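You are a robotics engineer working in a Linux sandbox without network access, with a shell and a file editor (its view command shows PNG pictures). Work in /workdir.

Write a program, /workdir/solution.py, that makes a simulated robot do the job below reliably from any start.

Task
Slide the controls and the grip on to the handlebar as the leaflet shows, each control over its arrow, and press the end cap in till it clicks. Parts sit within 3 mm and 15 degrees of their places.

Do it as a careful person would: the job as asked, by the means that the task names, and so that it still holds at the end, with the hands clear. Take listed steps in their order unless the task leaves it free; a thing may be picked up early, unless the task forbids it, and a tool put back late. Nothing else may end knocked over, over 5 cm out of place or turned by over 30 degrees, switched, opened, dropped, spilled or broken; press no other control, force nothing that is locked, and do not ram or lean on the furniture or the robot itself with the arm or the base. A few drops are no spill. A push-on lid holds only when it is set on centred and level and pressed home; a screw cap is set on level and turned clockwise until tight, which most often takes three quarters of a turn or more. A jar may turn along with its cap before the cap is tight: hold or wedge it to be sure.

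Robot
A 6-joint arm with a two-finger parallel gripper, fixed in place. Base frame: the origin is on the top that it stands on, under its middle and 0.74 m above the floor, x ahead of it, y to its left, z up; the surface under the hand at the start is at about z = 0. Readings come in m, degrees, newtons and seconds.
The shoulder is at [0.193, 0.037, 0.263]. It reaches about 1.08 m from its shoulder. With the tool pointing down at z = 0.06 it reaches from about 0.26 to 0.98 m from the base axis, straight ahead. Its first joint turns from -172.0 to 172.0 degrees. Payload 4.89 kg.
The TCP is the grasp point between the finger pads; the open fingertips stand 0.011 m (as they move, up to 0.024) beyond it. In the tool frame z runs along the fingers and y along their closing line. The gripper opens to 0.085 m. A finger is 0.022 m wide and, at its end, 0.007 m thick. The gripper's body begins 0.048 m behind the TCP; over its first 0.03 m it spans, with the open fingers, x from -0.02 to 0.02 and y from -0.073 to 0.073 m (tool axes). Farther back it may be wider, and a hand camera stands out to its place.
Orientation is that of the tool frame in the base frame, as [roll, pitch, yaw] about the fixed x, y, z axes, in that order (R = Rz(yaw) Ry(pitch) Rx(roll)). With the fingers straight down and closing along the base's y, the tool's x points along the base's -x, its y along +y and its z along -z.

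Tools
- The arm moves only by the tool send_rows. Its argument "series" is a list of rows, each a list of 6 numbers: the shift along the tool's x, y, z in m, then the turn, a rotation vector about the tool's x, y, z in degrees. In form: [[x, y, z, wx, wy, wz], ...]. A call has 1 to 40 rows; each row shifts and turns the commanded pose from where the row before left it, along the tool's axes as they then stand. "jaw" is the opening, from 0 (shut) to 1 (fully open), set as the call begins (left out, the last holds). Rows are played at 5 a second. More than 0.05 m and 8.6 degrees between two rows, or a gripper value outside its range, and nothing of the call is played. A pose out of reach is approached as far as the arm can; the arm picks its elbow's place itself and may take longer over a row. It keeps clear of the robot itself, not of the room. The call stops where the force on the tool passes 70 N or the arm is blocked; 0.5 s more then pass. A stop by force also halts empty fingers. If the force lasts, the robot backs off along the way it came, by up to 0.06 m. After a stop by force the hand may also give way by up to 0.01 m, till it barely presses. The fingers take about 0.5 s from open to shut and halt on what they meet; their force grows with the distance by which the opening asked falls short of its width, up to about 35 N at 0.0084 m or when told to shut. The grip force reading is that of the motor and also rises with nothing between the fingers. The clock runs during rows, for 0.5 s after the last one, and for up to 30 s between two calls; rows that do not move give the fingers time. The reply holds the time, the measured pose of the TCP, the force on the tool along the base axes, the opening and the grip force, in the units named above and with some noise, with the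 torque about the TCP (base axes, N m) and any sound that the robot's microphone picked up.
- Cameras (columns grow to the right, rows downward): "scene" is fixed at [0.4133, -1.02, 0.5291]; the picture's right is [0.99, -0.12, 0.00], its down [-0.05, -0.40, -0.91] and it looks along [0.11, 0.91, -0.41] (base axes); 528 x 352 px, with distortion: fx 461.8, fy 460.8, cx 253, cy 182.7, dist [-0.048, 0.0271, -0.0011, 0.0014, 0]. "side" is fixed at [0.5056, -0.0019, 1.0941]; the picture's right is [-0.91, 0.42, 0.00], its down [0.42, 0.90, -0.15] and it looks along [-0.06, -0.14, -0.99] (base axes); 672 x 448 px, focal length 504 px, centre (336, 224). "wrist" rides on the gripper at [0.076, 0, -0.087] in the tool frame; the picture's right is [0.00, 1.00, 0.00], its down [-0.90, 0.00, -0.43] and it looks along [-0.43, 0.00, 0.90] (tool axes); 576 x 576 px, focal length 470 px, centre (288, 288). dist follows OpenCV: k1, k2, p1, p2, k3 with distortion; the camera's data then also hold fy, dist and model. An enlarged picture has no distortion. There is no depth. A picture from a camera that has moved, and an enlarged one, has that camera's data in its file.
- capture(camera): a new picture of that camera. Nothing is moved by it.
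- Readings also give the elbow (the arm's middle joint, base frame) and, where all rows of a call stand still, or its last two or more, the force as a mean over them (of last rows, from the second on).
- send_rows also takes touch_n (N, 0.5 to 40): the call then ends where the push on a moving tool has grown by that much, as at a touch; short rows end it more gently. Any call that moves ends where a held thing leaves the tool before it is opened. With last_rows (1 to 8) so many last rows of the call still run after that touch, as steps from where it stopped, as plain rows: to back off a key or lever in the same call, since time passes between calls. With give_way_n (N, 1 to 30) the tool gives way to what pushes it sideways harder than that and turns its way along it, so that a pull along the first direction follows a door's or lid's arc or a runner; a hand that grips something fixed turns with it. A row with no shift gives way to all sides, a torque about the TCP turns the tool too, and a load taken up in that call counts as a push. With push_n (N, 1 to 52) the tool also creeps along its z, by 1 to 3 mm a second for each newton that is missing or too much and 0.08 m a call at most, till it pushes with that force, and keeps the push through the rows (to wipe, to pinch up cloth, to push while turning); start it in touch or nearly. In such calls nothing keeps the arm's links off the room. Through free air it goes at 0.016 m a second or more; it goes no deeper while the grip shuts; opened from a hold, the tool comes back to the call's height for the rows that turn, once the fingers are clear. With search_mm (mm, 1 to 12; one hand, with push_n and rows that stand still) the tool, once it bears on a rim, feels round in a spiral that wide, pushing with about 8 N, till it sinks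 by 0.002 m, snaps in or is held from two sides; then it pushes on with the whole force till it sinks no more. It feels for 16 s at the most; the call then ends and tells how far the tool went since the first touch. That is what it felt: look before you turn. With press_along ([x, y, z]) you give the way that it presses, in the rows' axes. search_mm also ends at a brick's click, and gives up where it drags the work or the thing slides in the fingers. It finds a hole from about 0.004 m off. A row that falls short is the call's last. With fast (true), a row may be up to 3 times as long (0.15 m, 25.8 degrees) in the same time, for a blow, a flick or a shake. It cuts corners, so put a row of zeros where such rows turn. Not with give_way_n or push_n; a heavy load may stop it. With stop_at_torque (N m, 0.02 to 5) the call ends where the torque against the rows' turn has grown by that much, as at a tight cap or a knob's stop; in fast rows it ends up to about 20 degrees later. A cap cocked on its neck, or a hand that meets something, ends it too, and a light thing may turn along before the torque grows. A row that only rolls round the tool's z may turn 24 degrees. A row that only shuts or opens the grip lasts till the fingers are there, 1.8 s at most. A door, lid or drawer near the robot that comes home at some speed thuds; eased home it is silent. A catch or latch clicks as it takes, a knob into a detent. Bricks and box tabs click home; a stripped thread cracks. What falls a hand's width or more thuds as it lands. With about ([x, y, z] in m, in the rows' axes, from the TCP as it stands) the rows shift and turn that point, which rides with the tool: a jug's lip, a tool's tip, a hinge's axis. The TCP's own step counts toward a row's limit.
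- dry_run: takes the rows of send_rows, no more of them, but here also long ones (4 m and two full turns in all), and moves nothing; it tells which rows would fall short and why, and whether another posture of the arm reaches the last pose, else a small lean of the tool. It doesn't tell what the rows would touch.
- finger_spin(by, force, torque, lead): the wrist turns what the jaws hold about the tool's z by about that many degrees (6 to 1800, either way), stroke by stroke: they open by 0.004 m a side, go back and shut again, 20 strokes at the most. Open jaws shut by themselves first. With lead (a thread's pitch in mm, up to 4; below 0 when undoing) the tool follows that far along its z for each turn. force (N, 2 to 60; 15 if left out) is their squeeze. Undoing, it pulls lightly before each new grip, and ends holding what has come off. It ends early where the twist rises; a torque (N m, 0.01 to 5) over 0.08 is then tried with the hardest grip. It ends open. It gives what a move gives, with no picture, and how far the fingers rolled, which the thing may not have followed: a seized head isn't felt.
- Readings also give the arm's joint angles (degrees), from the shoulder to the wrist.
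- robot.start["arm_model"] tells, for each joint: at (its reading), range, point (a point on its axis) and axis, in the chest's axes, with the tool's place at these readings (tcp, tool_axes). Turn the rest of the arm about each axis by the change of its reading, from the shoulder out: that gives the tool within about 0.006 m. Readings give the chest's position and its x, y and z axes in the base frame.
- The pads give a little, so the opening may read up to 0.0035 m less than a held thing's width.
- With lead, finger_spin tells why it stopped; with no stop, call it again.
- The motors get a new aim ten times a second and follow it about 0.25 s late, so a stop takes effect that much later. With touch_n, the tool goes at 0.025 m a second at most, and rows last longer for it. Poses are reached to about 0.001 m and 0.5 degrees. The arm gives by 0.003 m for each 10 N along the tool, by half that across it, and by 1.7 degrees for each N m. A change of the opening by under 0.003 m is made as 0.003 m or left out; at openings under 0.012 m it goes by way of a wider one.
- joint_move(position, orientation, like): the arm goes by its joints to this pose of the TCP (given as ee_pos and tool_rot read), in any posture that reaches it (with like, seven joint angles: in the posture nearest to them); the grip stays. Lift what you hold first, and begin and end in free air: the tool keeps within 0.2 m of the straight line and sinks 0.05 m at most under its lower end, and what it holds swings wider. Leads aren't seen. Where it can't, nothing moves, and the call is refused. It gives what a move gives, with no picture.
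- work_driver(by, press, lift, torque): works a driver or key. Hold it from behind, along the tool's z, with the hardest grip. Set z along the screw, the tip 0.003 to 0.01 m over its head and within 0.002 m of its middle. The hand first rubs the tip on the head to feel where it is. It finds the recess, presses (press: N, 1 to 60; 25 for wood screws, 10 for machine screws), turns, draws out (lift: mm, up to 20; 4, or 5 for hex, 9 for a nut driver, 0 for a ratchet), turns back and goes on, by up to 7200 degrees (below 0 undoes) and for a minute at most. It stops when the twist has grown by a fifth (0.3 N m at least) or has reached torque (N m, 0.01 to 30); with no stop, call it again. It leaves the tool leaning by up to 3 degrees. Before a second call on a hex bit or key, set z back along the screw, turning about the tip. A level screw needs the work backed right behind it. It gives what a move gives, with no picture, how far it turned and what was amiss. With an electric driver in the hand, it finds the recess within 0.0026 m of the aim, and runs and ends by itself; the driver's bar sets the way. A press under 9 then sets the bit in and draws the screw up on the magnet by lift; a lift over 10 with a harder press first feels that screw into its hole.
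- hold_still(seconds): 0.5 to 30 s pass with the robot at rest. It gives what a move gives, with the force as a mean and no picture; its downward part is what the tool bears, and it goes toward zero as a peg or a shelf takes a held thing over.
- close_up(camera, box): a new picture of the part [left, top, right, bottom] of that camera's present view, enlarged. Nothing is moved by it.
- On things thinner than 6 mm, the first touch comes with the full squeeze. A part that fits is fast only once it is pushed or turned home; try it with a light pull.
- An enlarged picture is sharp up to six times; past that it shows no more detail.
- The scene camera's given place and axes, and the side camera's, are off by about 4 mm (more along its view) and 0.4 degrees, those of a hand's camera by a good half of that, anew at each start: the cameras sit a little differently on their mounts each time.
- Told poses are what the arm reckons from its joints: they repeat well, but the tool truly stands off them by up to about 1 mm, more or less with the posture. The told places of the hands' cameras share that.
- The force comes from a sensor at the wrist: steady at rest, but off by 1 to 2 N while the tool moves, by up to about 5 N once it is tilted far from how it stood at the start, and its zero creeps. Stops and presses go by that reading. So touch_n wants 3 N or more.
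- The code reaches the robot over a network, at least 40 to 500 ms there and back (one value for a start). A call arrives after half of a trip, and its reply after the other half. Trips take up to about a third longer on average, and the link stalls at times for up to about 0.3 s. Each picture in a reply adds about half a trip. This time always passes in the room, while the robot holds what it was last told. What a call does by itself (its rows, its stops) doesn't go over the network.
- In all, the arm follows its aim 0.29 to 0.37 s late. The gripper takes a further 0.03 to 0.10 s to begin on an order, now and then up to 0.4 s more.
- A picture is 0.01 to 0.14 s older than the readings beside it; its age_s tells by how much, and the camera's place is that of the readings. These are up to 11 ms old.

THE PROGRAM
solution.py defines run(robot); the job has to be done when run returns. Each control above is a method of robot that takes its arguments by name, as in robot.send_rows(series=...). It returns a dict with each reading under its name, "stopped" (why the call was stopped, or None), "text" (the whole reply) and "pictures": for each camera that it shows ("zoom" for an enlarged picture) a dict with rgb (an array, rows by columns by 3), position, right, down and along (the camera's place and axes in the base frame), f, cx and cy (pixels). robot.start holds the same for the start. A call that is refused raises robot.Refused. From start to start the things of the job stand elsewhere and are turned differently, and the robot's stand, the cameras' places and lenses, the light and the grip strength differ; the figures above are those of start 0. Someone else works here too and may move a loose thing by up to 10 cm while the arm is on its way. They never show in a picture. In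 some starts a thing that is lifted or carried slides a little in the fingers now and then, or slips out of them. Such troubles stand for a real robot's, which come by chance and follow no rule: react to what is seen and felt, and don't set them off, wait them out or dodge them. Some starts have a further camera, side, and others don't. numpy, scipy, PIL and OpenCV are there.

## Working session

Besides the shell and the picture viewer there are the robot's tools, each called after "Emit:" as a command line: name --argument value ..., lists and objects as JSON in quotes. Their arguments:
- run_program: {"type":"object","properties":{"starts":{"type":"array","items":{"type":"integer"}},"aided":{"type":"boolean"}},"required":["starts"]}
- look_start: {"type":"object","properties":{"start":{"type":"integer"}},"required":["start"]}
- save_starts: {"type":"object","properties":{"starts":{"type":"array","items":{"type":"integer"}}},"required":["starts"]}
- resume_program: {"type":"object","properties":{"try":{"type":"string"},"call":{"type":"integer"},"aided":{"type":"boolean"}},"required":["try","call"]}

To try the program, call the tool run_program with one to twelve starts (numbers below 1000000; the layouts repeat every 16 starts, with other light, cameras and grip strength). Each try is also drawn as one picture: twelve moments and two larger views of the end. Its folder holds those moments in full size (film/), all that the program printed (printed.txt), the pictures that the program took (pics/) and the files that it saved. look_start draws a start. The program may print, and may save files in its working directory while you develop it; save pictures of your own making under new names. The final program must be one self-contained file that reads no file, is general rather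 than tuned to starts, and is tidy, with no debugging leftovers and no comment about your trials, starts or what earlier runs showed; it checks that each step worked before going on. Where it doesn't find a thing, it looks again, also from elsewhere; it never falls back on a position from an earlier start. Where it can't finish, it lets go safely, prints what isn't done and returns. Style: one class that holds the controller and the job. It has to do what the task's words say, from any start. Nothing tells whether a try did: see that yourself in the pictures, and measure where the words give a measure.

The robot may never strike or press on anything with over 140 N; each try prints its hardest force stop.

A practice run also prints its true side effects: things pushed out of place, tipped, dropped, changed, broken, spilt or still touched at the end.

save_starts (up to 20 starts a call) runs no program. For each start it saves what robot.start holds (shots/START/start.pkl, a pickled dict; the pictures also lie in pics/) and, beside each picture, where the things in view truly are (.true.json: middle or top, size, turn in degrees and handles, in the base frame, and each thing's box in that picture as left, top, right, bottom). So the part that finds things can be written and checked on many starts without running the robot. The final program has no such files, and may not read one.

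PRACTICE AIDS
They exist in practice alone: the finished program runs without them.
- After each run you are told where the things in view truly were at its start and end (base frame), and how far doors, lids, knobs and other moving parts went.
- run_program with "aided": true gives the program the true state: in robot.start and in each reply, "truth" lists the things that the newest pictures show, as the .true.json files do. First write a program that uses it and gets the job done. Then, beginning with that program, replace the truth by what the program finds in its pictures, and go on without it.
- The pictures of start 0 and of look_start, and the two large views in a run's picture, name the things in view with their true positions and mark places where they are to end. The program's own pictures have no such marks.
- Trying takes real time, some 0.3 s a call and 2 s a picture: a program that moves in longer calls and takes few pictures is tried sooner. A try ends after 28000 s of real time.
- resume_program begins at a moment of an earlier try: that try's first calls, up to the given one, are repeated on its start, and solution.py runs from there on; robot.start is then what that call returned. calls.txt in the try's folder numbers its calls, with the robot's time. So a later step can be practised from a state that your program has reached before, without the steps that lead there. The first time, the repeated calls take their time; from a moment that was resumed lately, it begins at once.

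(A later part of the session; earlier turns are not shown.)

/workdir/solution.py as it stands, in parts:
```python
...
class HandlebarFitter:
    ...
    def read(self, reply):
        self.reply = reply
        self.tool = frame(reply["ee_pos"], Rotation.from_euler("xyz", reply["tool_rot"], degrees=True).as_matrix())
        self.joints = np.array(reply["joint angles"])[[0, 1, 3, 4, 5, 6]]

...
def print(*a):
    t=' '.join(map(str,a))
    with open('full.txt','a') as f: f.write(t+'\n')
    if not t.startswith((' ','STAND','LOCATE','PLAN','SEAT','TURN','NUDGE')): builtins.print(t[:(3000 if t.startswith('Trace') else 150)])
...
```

```bash
cd /workdir; bash dev/build.sh final; awk 'length>120{print FILENAME": "FNR}' solution.py; grep -n -i -E "truth|debug|pickle|open\(|start [0-9]|trial|TODO|import " solution.py; python3 - <<'E'
import ast,re
s=open('/workdir/solution.py').read(); t=ast.parse(s)
names=[n.name for n in ast.walk(t) if isinstance(n,(ast.FunctionDef,ast.ClassDef))]
for n in t.body:
    if isinstance(n,ast.Assign):
        for x in ast.walk(n.targets[0]):
            if isinstance(x,ast.Name): names.append(x.id)
    if isinstance(n,(ast.Import,ast.ImportFrom)): names+=[a.asname or a.name for a in n.names]
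print('used once:',[n for n in names if len(re.findall(r'\b'+re.escape(n)+r'\b',s))<2])
print('classes',[n.name for n in ast.walk(t) if isinstance(n,ast.ClassDef)])
attrs=set(re.findall(r'self\.(\w+)',s)); defs=set(n.name for n in ast.walk(t) if isinstance(n,ast.FunctionDef))
sets={n.attr for n in ast.walk(t) if isinstance(n,ast.Attribute) and isinstance(n.ctx,ast.Store)}
print('undefined attrs',attrs-defs-sets)
E
cat src/a_geom.py
```

```text
1960 solution.py
7:import collections
8:import functools
9:import heapq
10:import itertools
11:from types import SimpleNamespace
13:import cv2
14:import numpy as np
15:from numpy.linalg import inv, norm
16:from scipy.optimize import minimize
17:from scipy.spatial import ConvexHull, cKDTree
18:from scipy.spatial.transform import Rotation
used once: ['__init__']
classes ['HandlebarFitter']
undefined attrs set()
"""Fit the handlebar kit: display, bell, brake lever, throttle, collar, grip and end cap.

Poses are 4x4 matrices in metres; shapes are written in millimetres.  A part's frame has its
origin in the middle of its bore's lower end, z along the bore and x towards its body.  The
stand's frame lies on the table under the bar, with x along the THROTTLE arrow.
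"""
import collections
import functools
import heapq
import itertools
from types import SimpleNamespace

import cv2
import numpy as np
from numpy.linalg import inv, norm
from scipy.optimize import minimize
from scipy.spatial import ConvexHull, cKDTree
from scipy.spatial.transform import Rotation

MM = 0.001
UP = np.array([0.0, 0.0, 1.0])


# ------------------------------------------------------------------------------------ poses

def frame(origin=(0, 0, 0), axes=np.eye(3)):
    pose = np.eye(4)
    pose[:3, :3], pose[:3, 3] = axes, origin
    return pose


def turn(x=0.0, y=0.0, z=0.0):
    """The pose turned by this rotation vector, in degrees."""
    return frame(axes=cv2.Rodrigues(np.radians([x, y, z], dtype=float))[0])


def twist(step):
    """The pose of a shift (m) and a rotation vector (degrees), as in a row."""
    return frame(step[:3]) @ turn(*step[3:6])


def step_between(start, end):
    """The shift and the rotation vector from one pose to another, in the first one's axes."""
    change = inv(start) @ end
    return np.r_[change[:3, 3], Rotation.from_matrix(change[:3, :3]).as_rotvec(degrees=True)]


def apply(pose, points):
    return np.asarray(points) @ pose[:3, :3].T + pose[:3, 3]


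def raised(pose, height):
    return frame(height * UP) @ pose


def heading(vector):
    return np.degrees(np.arctan2(vector[1], vector[0]))


def angle(a, b):
    return np.degrees(np.arccos(np.clip(np.dot(a, b) / (norm(a) * norm(b)), -1, 1)))


def swing(a, b):
    """The shortest turn that takes direction a to direction b."""
    axis = np.cross(a, b)
    return turn(*angle(a, b) * (axis / norm(axis) if norm(axis) > 1e-9 else np.array([0, 1, 0])))


def hand_axes(azimuth, lean):
    """A hand with its camera towards the azimuth and its body leaning away from that side."""
    return turn(z=azimuth) @ turn(x=180) @ turn(y=lean)


# ----------------------------------------------------------------------------------- shapes

PLAIN, BLACK, YELLOW, BROWN, RED, BLUE, GREEN, GREY = range(8)
FAMILY = np.array([PLAIN, BLACK, RED, RED, RED, BLUE, GREEN, GREY])


def block(x, y, z, colour, bevel=0.0):
    """A box with rounded edges, as a list of one convex piece."""
    ball = np.array([d for d in itertools.product((-1, 0, 1), repeat=3) if any(d)], float)
    ball *= bevel / norm(ball, axis=1, keepdims=True)
    core = itertools.product(*[(low + bevel, high - bevel) for low, high in (x, y, z)])
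    return [(np.concatenate([corner + ball for corner in core]), colour)]


def circle(radius, z, count=32):
    around = np.linspace(0, 2 * np.pi, count + 1)
    return np.c_[radius * np.cos(around), radius * np.sin(around), np.full(count + 1, z)]


def lathe(profile, colour, place=np.eye(4)):
    """A convex body of revolution from (radius, height) pairs."""
    return [(apply(place, np.concatenate([circle(r, z) for r, z in profile])), colour)]


def tube(inner, outer, height, colour, base=0.0, bevel=0.0):
    wall = [(inner, 0), (inner, height), (outer, bevel), (outer, height - bevel), (outer - bevel, 0),
            (outer - bevel, height)]
    rims = np.array([circle(r, base + z) for r, z in wall])
    return [(rims[:, k:k + 2].reshape(-1, 3), colour) for k in range(rims.shape[1] - 1)]


def strip(path, half_x, half_y, colour):
    """A bent bar along (x, z) points."""
    cuts = [[(x + a, b, z) for a in (-half_x, half_x) for b in (-half_y, half_y)] for x, z in path]
    return [(np.array(low + high, float), colour) for low, high in zip(cuts, cuts[1:])]


def solid(*groups, spacing=2.5):
    """Join convex pieces into a shape with corners for drawing and skin points for touching."""
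    corners, colours, skin = [], [], []
    for points, colour in itertools.chain(*groups):
        points = np.unique(np.round(points, 3), axis=0)
        hull = ConvexHull(points)
        corners.append(points[hull.vertices] * MM)
        colours.append(colour)
        for a, b, c in points[hull.simplices]:
            n = int(max(norm(b - a), norm(c - a), norm(c - b)) / spacing) + 1
            i, j = np.triu_indices(n + 1)
            skin.append(a + np.outer(i / n, b - a) + np.outer(1 - j / n, c - a))
    skin = np.concatenate(skin)
    skin = skin[np.unique(np.round(skin / spacing), axis=0, return_index=True)[1]] * MM
    ends = np.cumsum([0] + [len(c) for c in corners])
    coloured = np.concatenate([c for c, colour in zip(corners, colours) if colour != GREY] or corners)
    return SimpleNamespace(
        corners=np.concatenate(corners), spans=list(zip(ends, ends[1:])), colours=colours,
        centres=np.array([c.mean(0) for c in corners]), skin=skin,
        middle=(coloured.min(0) + coloured.max(0)) / 2, radius=norm(np.ptp(coloured, axis=0)) / 2)


def squashed(shape, share):
    """The shape as it looks when it is pressed to this share of its width along y."""
    return SimpleNamespace(**{**vars(shape), "corners": shape.corners * (1, share, 1)})


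def clamp(height):
    """The clamp ring that three of the controls share, with its screw lug."""
    return tube(11.4, 15.4, height, BLACK) + block((-21.3, -14), (-4.85, 4.85), (0.9, height - 0.9), BLACK, 1)


def arrow(azimuth, colour):
    """One quarter of the stand's label: an arrow and the dark border beyond it."""
    z = (22, 22.1)
    flat = [(x, y, level) for x, y in ((25.4, -15.2), (25.4, 15.2), (46.75, 0)) for level in z]
    pieces = [(np.array(flat), colour)] + block((70.4, 72), (-72, 72), z, BLACK) + block((72, 73), (-73, 73), z, GREY)
    return [(apply(turn(z=azimuth), points), shade) for points, shade in pieces]


BLADE = [(49, 20), (55, 30), (56.5, 40), (55.3, 50), (53.3, 60), (52, 78), (53, 90), (55.5, 100), (63, 122), (64, 129)]
SHAPES = {
    "display": solid(clamp(20), block((14.2, 25), (-15.5, 15.5), (0, 19.7), BLACK, 1.5),
                     block((22.7, 35.8), (-20.85, 20.85), (0, 34), BLACK, 2.8)),
    "bell": solid(clamp(14), block((14.5, 32), (-6.8, 6.8), (0, 9.4), BLACK, 1.5),
                  lathe([(11.3, 0), (11.3, 9)], BLACK, frame((39.9, 0, 0))),
                  lathe([(16.75, 9.1), (16.75, 11), (13.9, 20.5), (2, 25.2)], YELLOW, frame((39.9, 0, 0)))),
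    "lever": solid(clamp(20), block((14.5, 55.4), (-7.55, 7.55), (0, 19.8), BLACK, 1.5),
                   lathe([(4.7, 7), (4.7, 19.6)], YELLOW, frame((27.9, 0, 10.4)) @ turn(x=-90)),
                   strip(BLADE, 4.6, 5.5, GREY)),
    "throttle": solid(tube(11.4, 19.35, 8.55, BLACK), tube(11.4, 19.35, 8.55, BLACK, 13.45),
                      tube(11.4, 19, 4.9, BLACK, 8.55), tube(19, 19.35, 4.9, BLUE, 8.55),
                      block((18, 33), (-5.8, 5.8), (0, 20.2), BLACK, 1.5),
                      block((31.2, 49.7), (-10.8, 10.8), (0, 20.5), BLUE, 3.6)),
    "collar": solid(tube(11.4, 17.4, 10, RED, bevel=0.7)),
    "grip": solid(lathe([(16.3, 0), (16.3, 5)], BROWN), lathe([(15.6, 5), (15.6, 84)], BROWN),
                  lathe([(16.3, 84), (16.3, 90)], BROWN),
                  lathe([(11.4, -0.02), (11.4, 0)], BLACK), lathe([(11.4, 90), (11.4, 90.02)], BLACK)),
    "cap": solid(lathe([(7, 0), (8.3, 3), (8.3, 14)], RED), lathe([(15.95, 14), (15.95, 21.8), (14, 24)], RED)),
}
# The polished walls of the red parts mirror what is round them, so close views go by their faces alone.
FACES = {
    **SHAPES,
    "collar": solid(tube(11.4, 17.2, 0.1, RED), tube(11.4, 17.4, 9.2, GREY, 0.4), tube(11.4, 17.2, 0.1, RED, 9.9)),
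    "cap": solid(lathe([(7, 0), (8.3, 3), (8.3, 14)], RED), lathe([(15.95, 14), (15.95, 14.1)], RED),
                 lathe([(15.95, 14.1), (15.95, 21.8)], GREY), lathe([(15.95, 21.8), (14, 24)], RED)),
}
# The rims round their top faces, as (radius, height), the sharper one first.
RIMS = {"collar": [(11.5, 10), (17.35, 9.8)], "cap": [(14, 24), (16, 22)]}
ARROWS = {BLUE: 0, BLACK: 90, YELLOW: 180, GREEN: 270}
BAR = solid(lathe([(21, 22), (21, 49)], GREY), lathe([(11.1, 49), (11.1, 226)], GREY))
LABEL = solid(*[arrow(azimuth, colour) for colour, azimuth in ARROWS.items()], spacing=50)
BORE = solid(lathe([(8.9, 225.95), (8.9, 226)], BLACK))
LABEL_TOP = 22 * MM
BAR_TOP = 226 * MM
ROUND = ("collar", "grip", "cap")
MARKS = {"display": [BLACK], "bell": [YELLOW, BLACK], "lever": [BLACK], "throttle": [BLUE, BLACK],
         "collar": [RED], "grip": [BROWN], "cap": [RED]}
# The ways a part can lie, each as the direction of its own frame that is then on top.
RESTS = {
    "display": [(0, 0, 1), (-1, 0, 0), (0.2, 1, 0), (0.2, -1, 0), (0.33, 0, -1), (1, 0, 0)],
    "bell": [(0, 0, 1), (0.17, 0, -1), (0, 1, -0.27), (0, -1, -0.27), (-0.1, 1, 0.6), (-0.1, -1, 0.6)],
    "lever": [(0, 0, 1), (-0.1, 1, 0), (0, -1, -0.13), (-0.42, -1, 0), (-1, 0, 0.15), (1, 0, -0.73)],
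    "throttle": [(0, 0, 1), (0, 0, -1), (-0.17, 1, 0), (-0.17, -1, 0), (-1, 0, 0)],
    "collar": [(0, 0, 1), (1, 0, 0)],
    "grip": [(0, 0, 1), (1, 0, 0)],
    "cap": [(0, 0, 1), (0, 0, -1), (1, 0, 0), (1, 0, 0.67)],
}
# Set down on its ring's edge like this, a part tips over on to its foot.
TIPPING = (1, 0, 0.4)
```

```bash
cd /workdir; cat src/c_arm.py
```

```text
# ----------------------------------------------------------------------------- arm and hand

SHOULDER = np.array([0.06, 0.0, 0.263])
UPPER_ARM, FOREARM, WRIST_SIDE, WRIST_LINK, HAND_LENGTH = 0.425, 0.392, 0.134, 0.1, 0.242
JOINT_RANGE = np.array([[-167, 167], [-92, 109], [14, 158], [-63, 270], [12, 168], [-171, 171]])
OPEN = 0.085
CAMERA_SLANT = 25.5


def arm_at(joints):
    """The tool's pose at these joint angles, and balls (x, y, z, radius) that cover the arm."""
    swivel, lift, bend, pitch, side, roll = np.radians(joints)
    out = np.array([np.cos(swivel), np.sin(swivel), 0])
    left = np.array([-out[1], out[0], 0])
    elbow = SHOULDER + UPPER_ARM * (np.sin(lift) * out + np.cos(lift) * UP)
    forward = np.sin(lift + bend) * out + np.cos(lift + bend) * UP
    wrist = elbow + FOREARM * forward
    slope = lift + bend - pitch
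    link = np.cos(slope) * out - np.sin(slope) * UP
    normal = np.sin(slope) * out + np.cos(slope) * UP
    z = np.cos(side) * left - np.sin(side) * normal
    across = np.sin(side) * left + np.cos(side) * normal
    x = -np.cos(roll) * link + np.sin(roll) * across
    y = np.cos(roll) * across + np.sin(roll) * link
    knee = wrist + WRIST_SIDE * left
    palm = knee + WRIST_LINK * link
    limbs = [(elbow + 0.138 * left, (SHOULDER + elbow) / 2 + 0.138 * left, 0.058, 4),
             (elbow, wrist + 0.02 * forward, 0.059, 10), (wrist, knee, 0.062, 4),
             (knee - 0.02 * link, palm - 0.02 * z, 0.058, 4), (palm, palm + 0.11 * z, 0.048, 5)]
    balls = np.concatenate([np.linspace([*a, r], [*b, r], n) for a, b, r, n in limbs])
    return frame(palm + HAND_LENGTH * z, np.c_[x, y, z]), balls


def joints_for(tool):
    """The joint angles, elbow up, that put the tool at this pose; None if it is out of reach."""
    x, z = tool[:3, 0], tool[:3, 2]
    palm = tool[:3, 3] - HAND_LENGTH * z - SHOULDER
    if norm(palm[:2]) < 0.2:
        return None
    swivel = np.arctan2(palm[1], palm[0]) - np.arcsin(WRIST_SIDE / norm(palm[:2]))
    out = np.array([np.cos(swivel), np.sin(swivel), 0])
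    left = np.array([-out[1], out[0], 0])
    side = np.arccos(np.clip(z @ left, -1, 1))
    slope = np.arctan2(-z @ out, -z[2])
    link = np.cos(slope) * out - np.sin(slope) * UP
    roll = np.arctan2(-x @ np.cross(z, link), -x @ link)
    wrist = palm - WRIST_LINK * link
    cosine = ((wrist @ out) ** 2 + wrist[2] ** 2 - UPPER_ARM ** 2 - FOREARM ** 2) / (2 * UPPER_ARM * FOREARM)
    if abs(cosine) >= 1:
        return None
    bend = np.arccos(cosine)
    lift = np.arctan2(wrist @ out, wrist[2]) - np.arctan2(FOREARM * np.sin(bend), UPPER_ARM + FOREARM * cosine)
    joints = np.degrees([swivel, lift, bend, lift + bend - slope, side, roll])
    return joints if np.all((joints > JOINT_RANGE[:, 0]) & (joints < JOINT_RANGE[:, 1])) else None


def fingertip(opening):
    """How far the fingertips stand beyond the TCP."""
    return (24 - 0.925 * (57.15 - np.sqrt(57.15 ** 2 - (opening / MM / 2 - 5) ** 2))) * MM


@functools.lru_cache(maxsize=None)
def hand_at(opening):
    """Boxes that cover the hand, points on them, and the fingers alone as points and as a shape."""
    gap, tip = opening / MM / 2, fingertip(opening) / MM
    finger = np.array([[(-11, 11), (gap, gap + 7), (tip - 37.5, tip)],
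                       [(-10, 10), (gap + 7, gap + 14), (tip - 37.5, tip - 7)],
                       [(-15, 15), (gap + 2, gap + 26), (tip - 55, tip - 37.5)]])
    mirrored = finger.copy()
    mirrored[:, 1] = -finger[:, 1, ::-1]
    knuckle = 63 + gap / 4
    boxes = np.concatenate([finger, mirrored, [
        [(-20, 20), (-knuckle, knuckle), (-95, tip - 70)], [(-20, 20), (-gap - 34, gap + 34), (-60, tip - 55)],
        [(-38, 38), (-38, 38), (-130, -88)], [(-56, -30), (-19, 19), (-120, -80)],
        [(35, 65), (-8, 8), (-125, -98)], [(62, 90), (-16, 16), (-115, -80)], [(62, 100), (-16, 16), (-115, -92)]]])

    def edges(chosen, count):
        corners = np.array([list(itertools.product(*box)) for box in chosen]) * MM
        pairs = [(i, i | bit) for i in range(8) for bit in (1, 2, 4) if not i & bit]
        return np.concatenate([np.linspace(corners[:, i], corners[:, j], count).reshape(-1, 3) for i, j in pairs])

    tips = np.unique(edges(boxes[[0, 1, 3, 4]], 5), axis=0)
    tips = tips[tips[:, 2] > (tip - 20) * MM]
    return SimpleNamespace(
        boxes=boxes * MM, tips=tips, points=np.r_[tips, np.unique(edges(boxes, 3), axis=0)],
        shape=solid(*[block(*box, GREY) for box in boxes[:8]], spacing=200))


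def box_gaps(points, boxes):
    """Each point's distance from the nearest of the boxes, below zero inside one."""
    beyond = np.maximum(boxes[:, :, 0] - points[:, None], points[:, None] - boxes[:, :, 1])
    outside = np.sqrt(np.sum(np.maximum(beyond, 0) ** 2, axis=2))
    return np.min(outside + np.minimum(beyond.max(axis=2), 0), axis=1)


# Table, board, back wall and side wall in the kit's frame; the stand's plate in its own; the
# leaflet leaning behind the board; the robot's pedestal and mast in the base frame.
BENCH = np.array([[(-2, 2), (-2, 2), (-1, 0)], [(-0.3115, 0.3115), (-0.1315, 0.1115), (-1, 0.009)],
                  [(-2, 2), (0.33, 1), (0, 2)], [(0.6, 1), (-2, 2), (0, 2)], [(-1, -0.55), (-0.02, 1), (0, 0.13)]])
PLATE = np.array([[(-0.074, 0.074), (-0.074, 0.074), (-1, LABEL_TOP)]])
LEAFLET = np.array([[(-0.55, -0.027), (0, 0.4), (-0.1, 0.335)]])
LEAFLET_POSE = frame((0, 0.128, 0)) @ turn(x=-34)
PEDESTAL = np.array([[(-0.12, 0.154), (-0.219, 0.125), (0.06, 0.103)], [(-0.115, 0.115), (-0.115, 0.115), (0, 0.06)],
                     [(-0.109, -0.059), (-0.198, -0.148), (0, 2)], [(-0.03, 0.15), (-0.09, 0.09), (0, 0.34)]])


# ----------------------------------------------------------------------------------- grasps

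def pinch(centre, closing, width, *contact):
    """Two opposite places on a part: their middle, the closing line, and where the pads bear (mm)."""
    line = np.concatenate([np.linspace(a, b, 21) for a, b in zip(contact[::2], contact[1::2])])
    return SimpleNamespace(centre=np.array(centre) * MM, closing=np.array(closing, float),
                           width=width * MM, contact=line * MM)


def round_pinches(width, low, high, centre, azimuths=(0,)):
    return [pinch((0, 0, centre), turn(z=a)[:3, 1], width, (0, 0, low), (0, 0, high)) for a in azimuths]


def lengthwise(low, high, half_width, bottom, top):
    x, z = (low + high) / 2, (bottom + top) / 2
    contact = (x, 0, bottom), (x, 0, top), (x, -half_width, z), (x, half_width, z)
    return [pinch((x, 0, z), (1, 0, 0), high - low, *contact)]


def endwise(radius, height):
    z = height / 2
    return [pinch((0, 0, z), (0, 0, 1), height, (0, -radius, z), (0, radius, z), (-radius, 0, z), (radius, 0, z))]


ASKEW = (0, -20, 20, -38, 38)
PINCHES = {
    "display": [pinch((29.2, 0, 21), (0, 1, 0), 41.8, (26, 0, 3), (26, 0, 31), (32.5, 0, 3), (32.5, 0, 31))]
    + round_pinches(30.8, 0, 20, 10) + lengthwise(-21.3, 36.3, 4, 2, 18) + endwise(15, 20),
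    "bell": round_pinches(30.8, 0, 14, 7, ASKEW) + lengthwise(-21.3, 56.6, 4, 2, 12) + endwise(15, 14)
    + [pinch((39.9, 0, 10), (0, 1, 0), 33.5, (39.9, 0, 7), (39.9, 0, 13))],
    "lever": round_pinches(30.8, 0, 20, 10, ASKEW) + lengthwise(-21.3, 55.4, 4, 2, 18) + endwise(15, 20)
    + [pinch((53, 0, 70), (1, 0, 0.04), 10.4, (53, -5, 58), (53, 5, 82))],
    "throttle": round_pinches(38.7, 0, 22, 11, ASKEW) + lengthwise(-19.35, 49.7, 7, 3, 18) + endwise(19, 22),
    "collar": round_pinches(34.8, 0, 10, 5) + endwise(17, 10),
    "grip": round_pinches(32.6, 0, 90, 76) + round_pinches(32, 0, 90, 45),
    "cap": round_pinches(32, 14, 22, 20) + round_pinches(16.6, 3, 14, 7),
}

# Where a fingertip can push on a control's body to turn it on the bar, as (x, z).
FLANKS = {"display": [(30, 17), (37, 17), (37, 6)], "bell": [(40, 8), (47, 8), (54, 8), (42, 0), (50, 0)],
          "lever": [(46, 10), (54, 10)], "throttle": [(41, 10), (48, 10)]}


@functools.lru_cache(maxsize=None)
def grasps(name):
    """(pinch, the tool's pose in the part's frame) for the ways in which the hand fits round a part."""
    found = []
    for where in PINCHES[name]:
        y = where.closing / norm(where.closing)
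        x = np.cross(y, -UP) / norm(y[:2]) if y[2] < 1 else np.array([1.0, 0, 0])
        hand = hand_at(round(where.width + 0.003, 4))
        for side, lean in itertools.product((0, 180), np.arange(-180, 180, 7.5)):
            if side and name in ROUND:
                continue
            tool = frame(where.centre, np.c_[x, y, np.cross(x, y)]) @ turn(z=side) @ turn(y=lean)
            tool = tool @ frame((0, 0, 0.0095 - fingertip(where.width)))
            if abs(lean) < 70 and y[2] < 1:
                lowest = 0.015 if name == "cap" else 0.002
                tool = raised(tool, max(0, lowest - apply(tool, hand.tips)[:, 2].min()))
            if box_gaps(apply(inv(tool), SHAPES[name].skin), hand.boxes).min() > 0.7 * MM:
                found.append((where, tool))
    return found


@functools.lru_cache(maxsize=None)
def nudges(name, sense):
    """The tool's poses, in a control's frame, at which the shut fingertips touch it so as to turn it in this sense."""
    boxes, tips, found = hand_at(0).boxes, [0, 1, 3, 4], []

    def gap(tool, chosen):
        return box_gaps(apply(inv(tool), SHAPES[name].skin), chosen).min()

    for (x, z), lean, azimuth in itertools.product(FLANKS[name], (60, 75, 45, 30), range(0, 360, 20)):
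        tool = hand_axes(azimuth, lean)
        tool[:3, 3] = np.array([x, -45 * sense, z]) * MM - (fingertip(0) - 0.004) * tool[:3, 2]
        for _ in range(6):
            tool[1, 3] += sense * gap(tool, boxes[tips])
        if abs(gap(tool, boxes[tips])) < 0.2 * MM and gap(tool, np.delete(boxes, tips, axis=0)) > 3 * MM \
                and gap(turn(z=-3 * sense) @ tool, boxes) > 1.2 * MM:
            found.append(tool)
    return found


def bearing(where, tool):
    """How long a stretch of the part (mm) the pads bear on, with the tool at this pose on it."""
    x, _, z = apply(inv(tool), where.contact).T
    covered = where.contact[(np.abs(x) < 0.0105) & (z < fingertip(where.width) - 0.5 * MM) & (z > -0.014)]
    return norm(np.ptp(covered, axis=0)) / MM if len(covered) else 0.0


def off_axis(where):
    """What it costs to hold a part by these places rather than close to its bore."""
    return 0.3 * (norm(where.centre[:2]) / MM + max(0, where.width / MM - 45))


def fit_for_bar(name, where, grasp):
    """Whether a grasp keeps the camera on top and in sight of the end that goes on to the bar."""
    if name == "grip":
        return grasp[2, 2] < -0.96 and where.centre[2] > 0.06
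    return grasp[2, 2] < -0.3 and grasp[2, 0] > -0.01 and where.width < 0.045 and where.closing[2] < 1


def twins(name, pose):
    """The poses that can't be told from this one."""
    if name not in ROUND:
        return [pose]
    up = pose[2, :3]
    if norm(up[:2]) > 0.05:
        pose = pose @ turn(z=heading(up))
    ends = [pose]
    if name != "cap":
        ends.append(pose @ frame(2 * SHAPES[name].middle * UP) @ turn(y=180))
    return [end @ turn(z=yaw) for end in ends for yaw in range(0, 360, 30)]
```

```bash
cd /workdir; cp solution.py dev/final_v2.py; md5sum solution.py; df -h /workdir | tail -1
```

```text
9ad35ad78bb913883a2ef09539b536e9  solution.py
/dev/vda        252G  5.6G   76G   7% /
```

Emit:
run_program --starts '[54,55,56,57,58,59]'

```text
start 54: the program ran to its end; ended at 749 s after 318 calls; force stops 0; side effects: none; picture: runs/048_start54/film.png
truly, at the start (base frame, m): clip-on display middle [0.494, -0.058, 0.026], turned 34.0 degrees; bike bell middle [0.576, -0.288, 0.022], turned 177.0 degrees; cut-out brake lever middle [0.393, 0.013, 0.073], turned 38.0 degrees; blue paddle throttle middle [0.772, -0.349, 0.02], turned 4.0 degrees; grip collar middle [0.73, -0.053, 0.005], turned 88.0 degrees; rubber grip middle [0.708, -0.262, 0.054], turned 168.0 degrees; bar end cap middle [0.804, -0.129, 0.012], turned -60.0 degrees; handlebar leaflet middle [0.567, 0.245, 0.133], turned -45.0 degrees; handlebar stand middle [0.598, -0.124, 0.118], turned -45.0 degrees; handlebar kit board middle [0.59, -0.131, 0.005], turned -45.0 degrees
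truly, at the end (base frame, m): clip-on display middle [0.593, -0.128, 0.066], turned -46.0 degrees; bike bell middle [0.586, -0.111, 0.082], turned -137.0 degrees; cut-out brake lever middle [0.613, -0.105, 0.147], turned 135.0 degrees; blue paddle throttle middle [0.608, -0.135, 0.114], turned 42.0 degrees; grip collar middle [0.598, -0.124, 0.13], turned 123.0 degrees; rubber grip middle [0.598, -0.124, 0.18], turned 153.0 degrees; bar end cap middle [0.598, -0.124, 0.224], turned -76.0 degrees; handlebar stand middle [0.598, -0.124, 0.118], turned -45.0 degrees; handlebar kit board middle [0.59, -0.131, 0.005], turned -45.0 degrees; handlebar leaflet middle [0.567, 0.245, 0.133], turned -45.0 degrees
All parts are at their places.

start 55: the program ran to its end; ended at 786 s after 300 calls; force stops 0; side effects: none; picture: runs/048_start55/film.png
truly, at the start (base frame, m): clip-on display middle [0.61, -0.275, 0.026], turned -4.0 degrees; bike bell middle [0.324, -0.225, 0.022], turned 90.0 degrees; cut-out brake lever middle [0.678, -0.361, 0.073], turned -17.0 degrees; blue paddle throttle middle [0.205, -0.2, 0.019], turned 162.0 degrees; grip collar middle [0.351, -0.498, 0.005], turned -174.0 degrees; rubber grip middle [0.191, -0.434, 0.054], turned -83.0 degrees; bar end cap middle [0.291, -0.468, 0.012], turned -79.0 degrees; handlebar stand middle [0.44, -0.335, 0.118], turned -180.0 degrees; handlebar kit board middle [0.44, -0.325, 0.005], turned -180.0 degrees
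truly, at the end (base frame, m): clip-on display middle [0.44, -0.328, 0.066], turned 179.0 degrees; bike bell middle [0.457, -0.335, 0.082], turned 89.0 degrees; cut-out brake lever middle [0.441, -0.359, 0.147], turned -1.0 degrees; blue paddle throttle middle [0.424, -0.335, 0.114], turned -90.0 degrees; grip collar middle [0.44, -0.335, 0.13], turned 100.0 degrees; rubber grip middle [0.439, -0.335, 0.18], turned -143.0 degrees; bar end cap middle [0.439, -0.335, 0.224], turned -120.0 degrees; handlebar stand middle [0.439, -0.335, 0.118], turned 180.0 degrees; handlebar kit board middle [0.44, -0.325, 0.005], turned 180.0 degrees; handlebar leaflet middle [0.713, -0.569, 0.133], turned 179.0 degrees
All parts are at their places.

start 56: the program ran to its end; ended at 808 s after 336 calls; force stops 0; side effects: none; picture: runs/048_start56/film.png
truly, at the start (base frame, m): clip-on display middle [0.326, -0.103, 0.026], turned 132.0 degrees; bike bell middle [0.516, -0.417, 0.013], turned 121.0 degrees; cut-out brake lever middle [0.37, 0.04, 0.073], turned -88.0 degrees; blue paddle throttle middle [0.728, -0.442, 0.019], turned 61.0 degrees; grip collar middle [0.427, -0.089, 0.014], turned -111.0 degrees; rubber grip middle [0.829, -0.25, 0.016], turned -44.0 degrees; bar end cap middle [0.672, -0.202, 0.021], turned 70.0 degrees; handlebar leaflet middle [0.513, 0.153, 0.133], turned -42.0 degrees
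truly, at the end (base frame, m): clip-on display middle [0.522, -0.2, 0.066], turned -45.0 degrees; bike bell middle [0.514, -0.182, 0.082], turned -135.0 degrees; cut-out brake lever middle [0.542, -0.176, 0.147], turned 135.0 degrees; blue paddle throttle middle [0.538, -0.205, 0.114], turned 47.0 degrees; grip collar middle [0.527, -0.195, 0.13], turned -33.0 degrees; rubber grip middle [0.527, -0.195, 0.18], turned 112.0 degrees; bar end cap middle [0.527, -0.195, 0.224], turned 15.0 degrees; handlebar stand middle [0.527, -0.195, 0.118], turned -45.0 degrees; handlebar kit board middle [0.52, -0.202, 0.005], turned -45.0 degrees; handlebar leaflet middle [0.513, 0.153, 0.133], turned -42.0 degrees
All parts are at their places.

start 57: the program ran to its end; ended at 711 s after 318 calls; force stops 0; side effects: none; picture: runs/048_start57/film.png
truly, at the start (base frame, m): clip-on display middle [0.614, -0.255, 0.026], turned 60.0 degrees; bike bell middle [0.318, -0.18, 0.018], turned 154.0 degrees; cut-out brake lever middle [0.722, -0.383, 0.073], turned -19.0 degrees; blue paddle throttle middle [0.174, -0.213, 0.02], turned 32.0 degrees; grip collar middle [0.358, -0.451, 0.012], turned 56.0 degrees; rubber grip middle [0.187, -0.331, 0.054], turned -108.0 degrees; bar end cap middle [0.435, -0.478, 0.012], turned -180.0 degrees; handlebar stand middle [0.44, -0.335, 0.118], turned -180.0 degrees; handlebar kit board middle [0.44, -0.325, 0.005], turned -180.0 degrees; handlebar leaflet middle [0.705, -0.568, 0.133], turned 179.0 degrees
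truly, at the end (base frame, m): clip-on display middle [0.44, -0.327, 0.066], turned -180.0 degrees; bike bell middle [0.457, -0.335, 0.082], turned 90.0 degrees; cut-out brake lever middle [0.442, -0.36, 0.147], turned 0.0 degrees; blue paddle throttle middle [0.425, -0.335, 0.114], turned -87.0 degrees; grip collar middle [0.44, -0.334, 0.13], turned -57.0 degrees; rubber grip middle [0.44, -0.335, 0.181], turned -173.0 degrees; bar end cap middle [0.44, -0.334, 0.225], turned 118.0 degrees; handlebar stand middle [0.44, -0.335, 0.118], turned -180.0 degrees; handlebar kit board middle [0.44, -0.325, 0.005], turned -180.0 degrees; handlebar leaflet middle [0.705, -0.568, 0.133], turned 179.0 degrees
All parts are at their places.

start 58: the program ran to its end; ended at 729 s after 315 calls; force stops 0; side effects: none; picture: runs/048_start58/film.png
truly, at the start (base frame, m): clip-on display middle [0.307, -0.318, 0.026], turned -59.0 degrees; bike bell middle [0.18, -0.537, 0.018], turned -60.0 degrees; cut-out brake lever middle [0.314, -0.169, 0.073], turned -97.0 degrees; blue paddle throttle middle [0.182, -0.758, 0.016], turned 152.0 degrees; grip collar middle [0.429, -0.33, 0.014], turned -115.0 degrees; rubber grip middle [0.304, -0.59, 0.054], turned 164.0 degrees; bar end cap middle [0.361, -0.654, 0.021], turned -85.0 degrees; handlebar stand middle [0.335, -0.46, 0.118], turned -90.0 degrees; handlebar kit board middle [0.325, -0.46, 0.005], turned -90.0 degrees; handlebar leaflet middle [0.575, -0.159, 0.133], turned -92.0 degrees
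truly, at the end (base frame, m): clip-on display middle [0.328, -0.46, 0.066], turned -91.0 degrees; bike bell middle [0.336, -0.443, 0.082], turned 179.0 degrees; cut-out brake lever middle [0.359, -0.457, 0.147], turned 93.0 degrees; blue paddle throttle middle [0.337, -0.475, 0.114], turned 5.0 degrees; grip collar middle [0.335, -0.46, 0.13], turned -23.0 degrees; rubber grip middle [0.336, -0.46, 0.18], turned 97.0 degrees; bar end cap middle [0.335, -0.46, 0.224], turned -148.0 degrees; handlebar stand middle [0.335, -0.46, 0.118], turned -90.0 degrees; handlebar kit board middle [0.325, -0.46, 0.005], turned -90.0 degrees; handlebar leaflet middle [0.575, -0.159, 0.133], turned -92.0 degrees
bell: it has been turned off its arrow
All parts are at their places.

start 59: the program ran to its end; ended at 1125 s after 430 calls; force stops 0; side effects: none; picture: runs/048_start59/film.png
truly, at the start (base frame, m): clip-on display middle [0.453, 0.071, 0.026], turned 84.0 degrees; bike bell middle [0.472, -0.291, 0.013], turned 40.0 degrees; cut-out brake lever middle [0.325, -0.01, 0.073], turned 90.0 degrees; blue paddle throttle middle [0.658, -0.416, 0.02], turned 5.0 degrees; grip collar middle [0.501, 0.019, 0.014], turned -46.0 degrees; rubber grip middle [0.738, -0.313, 0.054], turned -127.0 degrees; bar end cap middle [0.662, -0.055, 0.012], turned 100.0 degrees; handlebar stand middle [0.562, -0.159, 0.118], turned -45.0 degrees; handlebar kit board middle [0.555, -0.166, 0.005], turned -45.0 degrees
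truly, at the end (base frame, m): clip-on display middle [0.557, -0.165, 0.066], turned -44.0 degrees; bike bell middle [0.55, -0.147, 0.082], turned -135.0 degrees; cut-out brake lever middle [0.578, -0.141, 0.147], turned 134.0 degrees; blue paddle throttle middle [0.573, -0.169, 0.114], turned 49.0 degrees; grip collar middle [0.563, -0.159, 0.13], turned 31.0 degrees; rubber grip middle [0.562, -0.16, 0.18], turned -172.0 degrees; bar end cap middle [0.563, -0.159, 0.225], turned 126.0 degrees; handlebar stand middle [0.562, -0.159, 0.118], turned -45.0 degrees; handlebar kit board middle [0.555, -0.166, 0.005], turned -45.0 degrees; handlebar leaflet middle [0.544, 0.195, 0.133], turned -43.0 degrees
bell: it isn't in the fingers as it should be
throttle: the arm didn't arrive (stopped in row 5: the held thing left the tool; the commanded pose is now the measured one)
All parts are at their places.
```

View /workdir/runs/048_start59/film.png

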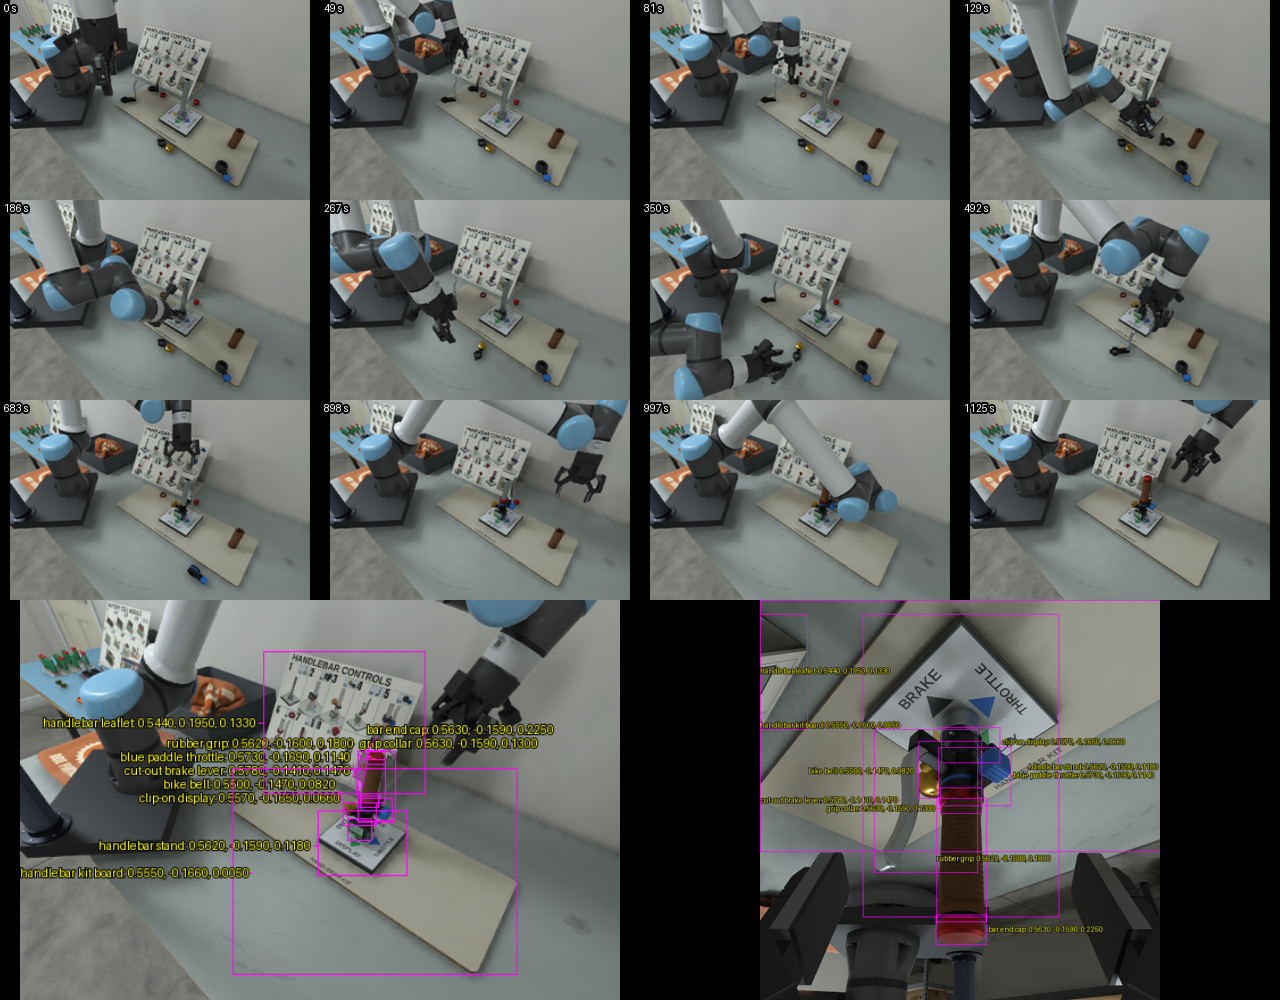

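Emit:
run_program --starts '[60,61,62,63,64,65]'

```text
start 60: the program ran to its end; ended at 882 s after 368 calls; force stops 0; side effects: none; picture: runs/049_start60/film.png
truly, at the start (base frame, m): clip-on display middle [0.257, -0.188, 0.024], turned 119.0 degrees; bike bell middle [0.196, -0.657, 0.022], turned 171.0 degrees; cut-out brake lever middle [0.289, -0.269, 0.073], turned 76.0 degrees; blue paddle throttle middle [0.138, -0.819, 0.011], turned 48.0 degrees; grip collar middle [0.41, -0.509, 0.01], turned -52.0 degrees; rubber grip middle [0.359, -0.777, 0.054], turned -147.0 degrees; bar end cap middle [0.428, -0.725, 0.012], turned -171.0 degrees; handlebar stand middle [0.285, -0.51, 0.118], turned -90.0 degrees; handlebar kit board middle [0.275, -0.51, 0.005], turned -90.0 degrees; handlebar leaflet middle [0.521, -0.252, 0.133], turned -88.0 degrees
truly, at the end (base frame, m): clip-on display middle [0.278, -0.511, 0.066], turned -91.0 degrees; bike bell middle [0.285, -0.493, 0.082], turned 179.0 degrees; cut-out brake lever middle [0.31, -0.51, 0.147], turned 88.0 degrees; blue paddle throttle middle [0.286, -0.526, 0.114], turned 2.0 degrees; grip collar middle [0.285, -0.511, 0.13], turned -20.0 degrees; rubber grip middle [0.285, -0.511, 0.18], turned 127.0 degrees; bar end cap middle [0.285, -0.511, 0.224], turned 100.0 degrees; handlebar stand middle [0.285, -0.511, 0.118], turned -90.0 degrees; handlebar kit board middle [0.275, -0.51, 0.005], turned -90.0 degrees; handlebar leaflet middle [0.521, -0.252, 0.133], turned -88.0 degrees
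collar: its outline doesn't fit
collar: its outline doesn't fit
All parts are at their places.

start 61: the program ran to its end; ended at 1385 s after 555 calls; force stops 0; side effects: cockpit bell on the floor; picture: runs/049_start61/film.png
truly, at the start (base frame, m): clip-on display middle [0.621, -0.261, 0.026], turned -80.0 degrees; bike bell middle [0.419, -0.165, 0.013], turned -1.0 degrees; cut-out brake lever middle [0.705, -0.41, 0.073], turned 144.0 degrees; blue paddle throttle middle [0.178, -0.199, 0.018], turned -110.0 degrees; grip collar middle [0.6, -0.364, 0.014], turned -29.0 degrees; rubber grip middle [0.185, -0.349, 0.054], turned -15.0 degrees; bar end cap middle [0.357, -0.529, 0.012], turned 121.0 degrees; handlebar stand middle [0.44, -0.335, 0.118], turned -180.0 degrees; handlebar kit board middle [0.44, -0.325, 0.004], turned -180.0 degrees
truly, at the end (base frame, m): clip-on display middle [0.44, -0.328, 0.066], turned -180.0 degrees; bike bell middle [-0.062, 1.093, -0.732], turned -19.0 degrees; cut-out brake lever middle [0.706, -0.411, 0.073], turned 144.0 degrees; blue paddle throttle middle [0.178, -0.199, 0.018], turned -110.0 degrees; grip collar middle [0.6, -0.364, 0.014], turned -29.0 degrees; rubber grip middle [0.185, -0.349, 0.054], turned -16.0 degrees; bar end cap middle [0.357, -0.529, 0.012], turned 121.0 degrees; handlebar stand middle [0.44, -0.335, 0.118], turned 180.0 degrees; handlebar kit board middle [0.44, -0.325, 0.004], turned 180.0 degrees; handlebar leaflet middle [0.737, -0.578, 0.133], turned -179.0 degrees
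bell: the arm didn't arrive (stopped in row 28: the held thing left the tool; the commanded pose is now the measured one)
bell: the fingers didn't shut on it
bell: the fingers didn't shut on it
bell: the fingers didn't shut on it
bell: the fingers didn't shut on it
bell: the fingers didn't shut on it
bell: the fingers didn't shut on it
bell: the fingers didn't shut on it
bell: the fingers didn't shut on it
bell: the fingers didn't shut on it
bell: the fingers didn't shut on it
bell: the fingers didn't shut on it
bell: the fingers didn't shut on it
bell: the fingers didn't shut on it
bell: the fingers didn't shut on it
bell: the fingers didn't shut on it
bell: the fingers didn't shut on it
bell: the fingers didn't shut on it
bell: the fingers didn't shut on it
bell: the fingers didn't shut on it
bell: the fingers didn't shut on it
bell: the fingers didn't shut on it
bell: the fingers didn't shut on it
bell: the fingers didn't shut on it
bell: the fingers didn't shut on it
bell: the fingers didn't shut on it
bell: the fingers didn't shut on it
bell: it isn't in the fingers as it should be
Not done: the bell isn't at its place: it isn't to be seen; not on the bar: bell, lever, throttle, collar, grip, cap

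start 62: the program ran to its end; ended at 776 s after 305 calls; force stops 0; side effects: none; picture: runs/049_start62/film.png
truly, at the start (base frame, m): clip-on display middle [0.409, -0.019, 0.026], turned -138.0 degrees; bike bell middle [0.429, -0.136, 0.022], turned 44.0 degrees; cut-out brake lever middle [0.383, 0.085, 0.073], turned 51.0 degrees; blue paddle throttle middle [0.827, -0.432, 0.011], turned 88.0 degrees; grip collar middle [0.558, 0.04, 0.014], turned -68.0 degrees; rubber grip middle [0.679, -0.238, 0.054], turned 85.0 degrees; bar end cap middle [0.827, -0.154, 0.012], turned -56.0 degrees; handlebar stand middle [0.598, -0.124, 0.118], turned -45.0 degrees; handlebar kit board middle [0.59, -0.131, 0.005], turned -45.0 degrees
truly, at the end (base frame, m): clip-on display middle [0.592, -0.129, 0.066], turned -46.0 degrees; bike bell middle [0.585, -0.111, 0.082], turned -136.0 degrees; cut-out brake lever middle [0.614, -0.105, 0.147], turned 134.0 degrees; blue paddle throttle middle [0.608, -0.134, 0.114], turned 46.0 degrees; grip collar middle [0.597, -0.124, 0.13], turned 5.0 degrees; rubber grip middle [0.598, -0.124, 0.18], turned 62.0 degrees; bar end cap middle [0.598, -0.124, 0.224], turned -62.0 degrees; handlebar stand middle [0.598, -0.124, 0.118], turned -45.0 degrees; handlebar kit board middle [0.59, -0.131, 0.005], turned -45.0 degrees; handlebar leaflet middle [0.554, 0.254, 0.133], turned -41.0 degrees
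throttle: it isn't where it was
All parts are at their places.

start 63: the program ran to its end; ended at 1054 s after 463 calls; force stops 0; side effects: cockpit collar on the floor; picture: runs/049_start63/film.png
truly, at the start (base frame, m): clip-on display middle [0.58, -0.261, 0.026], turned 23.0 degrees; bike bell middle [0.343, -0.144, 0.017], turned -130.0 degrees; cut-out brake lever middle [0.327, 0.113, 0.073], turned 1.0 degrees; blue paddle throttle middle [0.691, -0.378, 0.011], turned 94.0 degrees; grip collar middle [0.485, 0.068, 0.014], turned -122.0 degrees; rubber grip middle [0.79, -0.187, 0.045], turned -136.0 degrees; bar end cap middle [0.669, -0.011, 0.012], turned 65.0 degrees; handlebar leaflet middle [0.447, 0.294, 0.133], turned -45.0 degrees; handlebar stand middle [0.491, -0.088, 0.118], turned -45.0 degrees
truly, at the end (base frame, m): clip-on display middle [0.486, -0.093, 0.066], turned -52.0 degrees; bike bell middle [0.48, -0.075, 0.082], turned -142.0 degrees; cut-out brake lever middle [0.509, -0.069, 0.147], turned 134.0 degrees; blue paddle throttle middle [0.503, -0.098, 0.115], turned 49.0 degrees; grip collar middle [0.37, -1.035, -0.735], turned 178.0 degrees; rubber grip middle [0.79, -0.187, 0.045], turned -136.0 degrees; bar end cap middle [0.669, -0.011, 0.012], turned 65.0 degrees; handlebar stand middle [0.491, -0.088, 0.118], turned -45.0 degrees; handlebar kit board middle [0.484, -0.095, 0.005], turned -45.0 degrees
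display: the arm didn't arrive (stopped in row 13: the held thing left the tool; the commanded pose is now the measured one)
collar: the arm didn't arrive (stopped in row 19: the held thing left the tool; the commanded pose is now the measured one)
Not done: the collar isn't at its place: it isn't to be seen; not on the bar: collar, grip, cap

start 64: the program ran to its end; ended at 793 s after 357 calls; force stops 0; side effects: none; picture: runs/049_start64/film.png
truly, at the start (base frame, m): clip-on display middle [0.342, -0.015, 0.026], turned 90.0 degrees; bike bell middle [0.594, -0.356, 0.022], turned -163.0 degrees; cut-out brake lever middle [0.416, 0.06, 0.073], turned 102.0 degrees; blue paddle throttle middle [0.701, -0.386, 0.02], turned -98.0 degrees; grip collar middle [0.722, -0.07, 0.005], turned -52.0 degrees; rubber grip middle [0.828, -0.302, 0.054], turned -123.0 degrees; bar end cap middle [0.648, -0.233, 0.021], turned 125.0 degrees; handlebar leaflet middle [0.524, 0.22, 0.133], turned -46.0 degrees; handlebar stand middle [0.562, -0.159, 0.118], turned -45.0 degrees; handlebar kit board middle [0.555, -0.166, 0.005], turned -45.0 degrees
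truly, at the end (base frame, m): clip-on display middle [0.557, -0.164, 0.066], turned -45.0 degrees; bike bell middle [0.55, -0.146, 0.082], turned -136.0 degrees; cut-out brake lever middle [0.578, -0.14, 0.147], turned 134.0 degrees; blue paddle throttle middle [0.573, -0.169, 0.114], turned 48.0 degrees; grip collar middle [0.562, -0.159, 0.13], turned -36.0 degrees; rubber grip middle [0.562, -0.159, 0.18], turned -174.0 degrees; bar end cap middle [0.562, -0.159, 0.224], turned 174.0 degrees; handlebar stand middle [0.562, -0.159, 0.118], turned -45.0 degrees; handlebar kit board middle [0.555, -0.166, 0.005], turned -45.0 degrees; handlebar leaflet middle [0.524, 0.22, 0.133], turned -46.0 degrees
display: it isn't where it was
All parts are at their places.

start 65: the program ran to its end; ended at 846 s after 362 calls; force stops 0; side effects: none; picture: runs/049_start65/film.png
truly, at the start (base frame, m): clip-on display middle [0.682, -0.394, 0.026], turned 41.0 degrees; bike bell middle [0.416, -0.188, 0.018], turned 117.0 degrees; cut-out brake lever middle [0.68, -0.297, 0.073], turned -126.0 degrees; blue paddle throttle middle [0.211, -0.214, 0.02], turned -176.0 degrees; grip collar middle [0.548, -0.33, 0.014], turned 163.0 degrees; rubber grip middle [0.181, -0.354, 0.054], turned -133.0 degrees; bar end cap middle [0.42, -0.506, 0.012], turned -83.0 degrees; handlebar stand middle [0.44, -0.335, 0.118], turned -180.0 degrees; handlebar kit board middle [0.44, -0.325, 0.005], turned -180.0 degrees
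truly, at the end (base frame, m): clip-on display middle [0.44, -0.328, 0.066], turned 179.0 degrees; bike bell middle [0.457, -0.336, 0.082], turned 88.0 degrees; cut-out brake lever middle [0.442, -0.36, 0.147], turned 0.0 degrees; blue paddle throttle middle [0.424, -0.336, 0.114], turned -87.0 degrees; grip collar middle [0.44, -0.335, 0.13], turned 134.0 degrees; rubber grip middle [0.44, -0.335, 0.18], turned 159.0 degrees; bar end cap middle [0.44, -0.335, 0.224], turned -129.0 degrees; handlebar stand middle [0.44, -0.335, 0.118], turned -180.0 degrees; handlebar kit board middle [0.44, -0.325, 0.005], turned -180.0 degrees; handlebar leaflet middle [0.74, -0.57, 0.133], turned 177.0 degrees
bell: it has been turned off its arrow
All parts are at their places.
```

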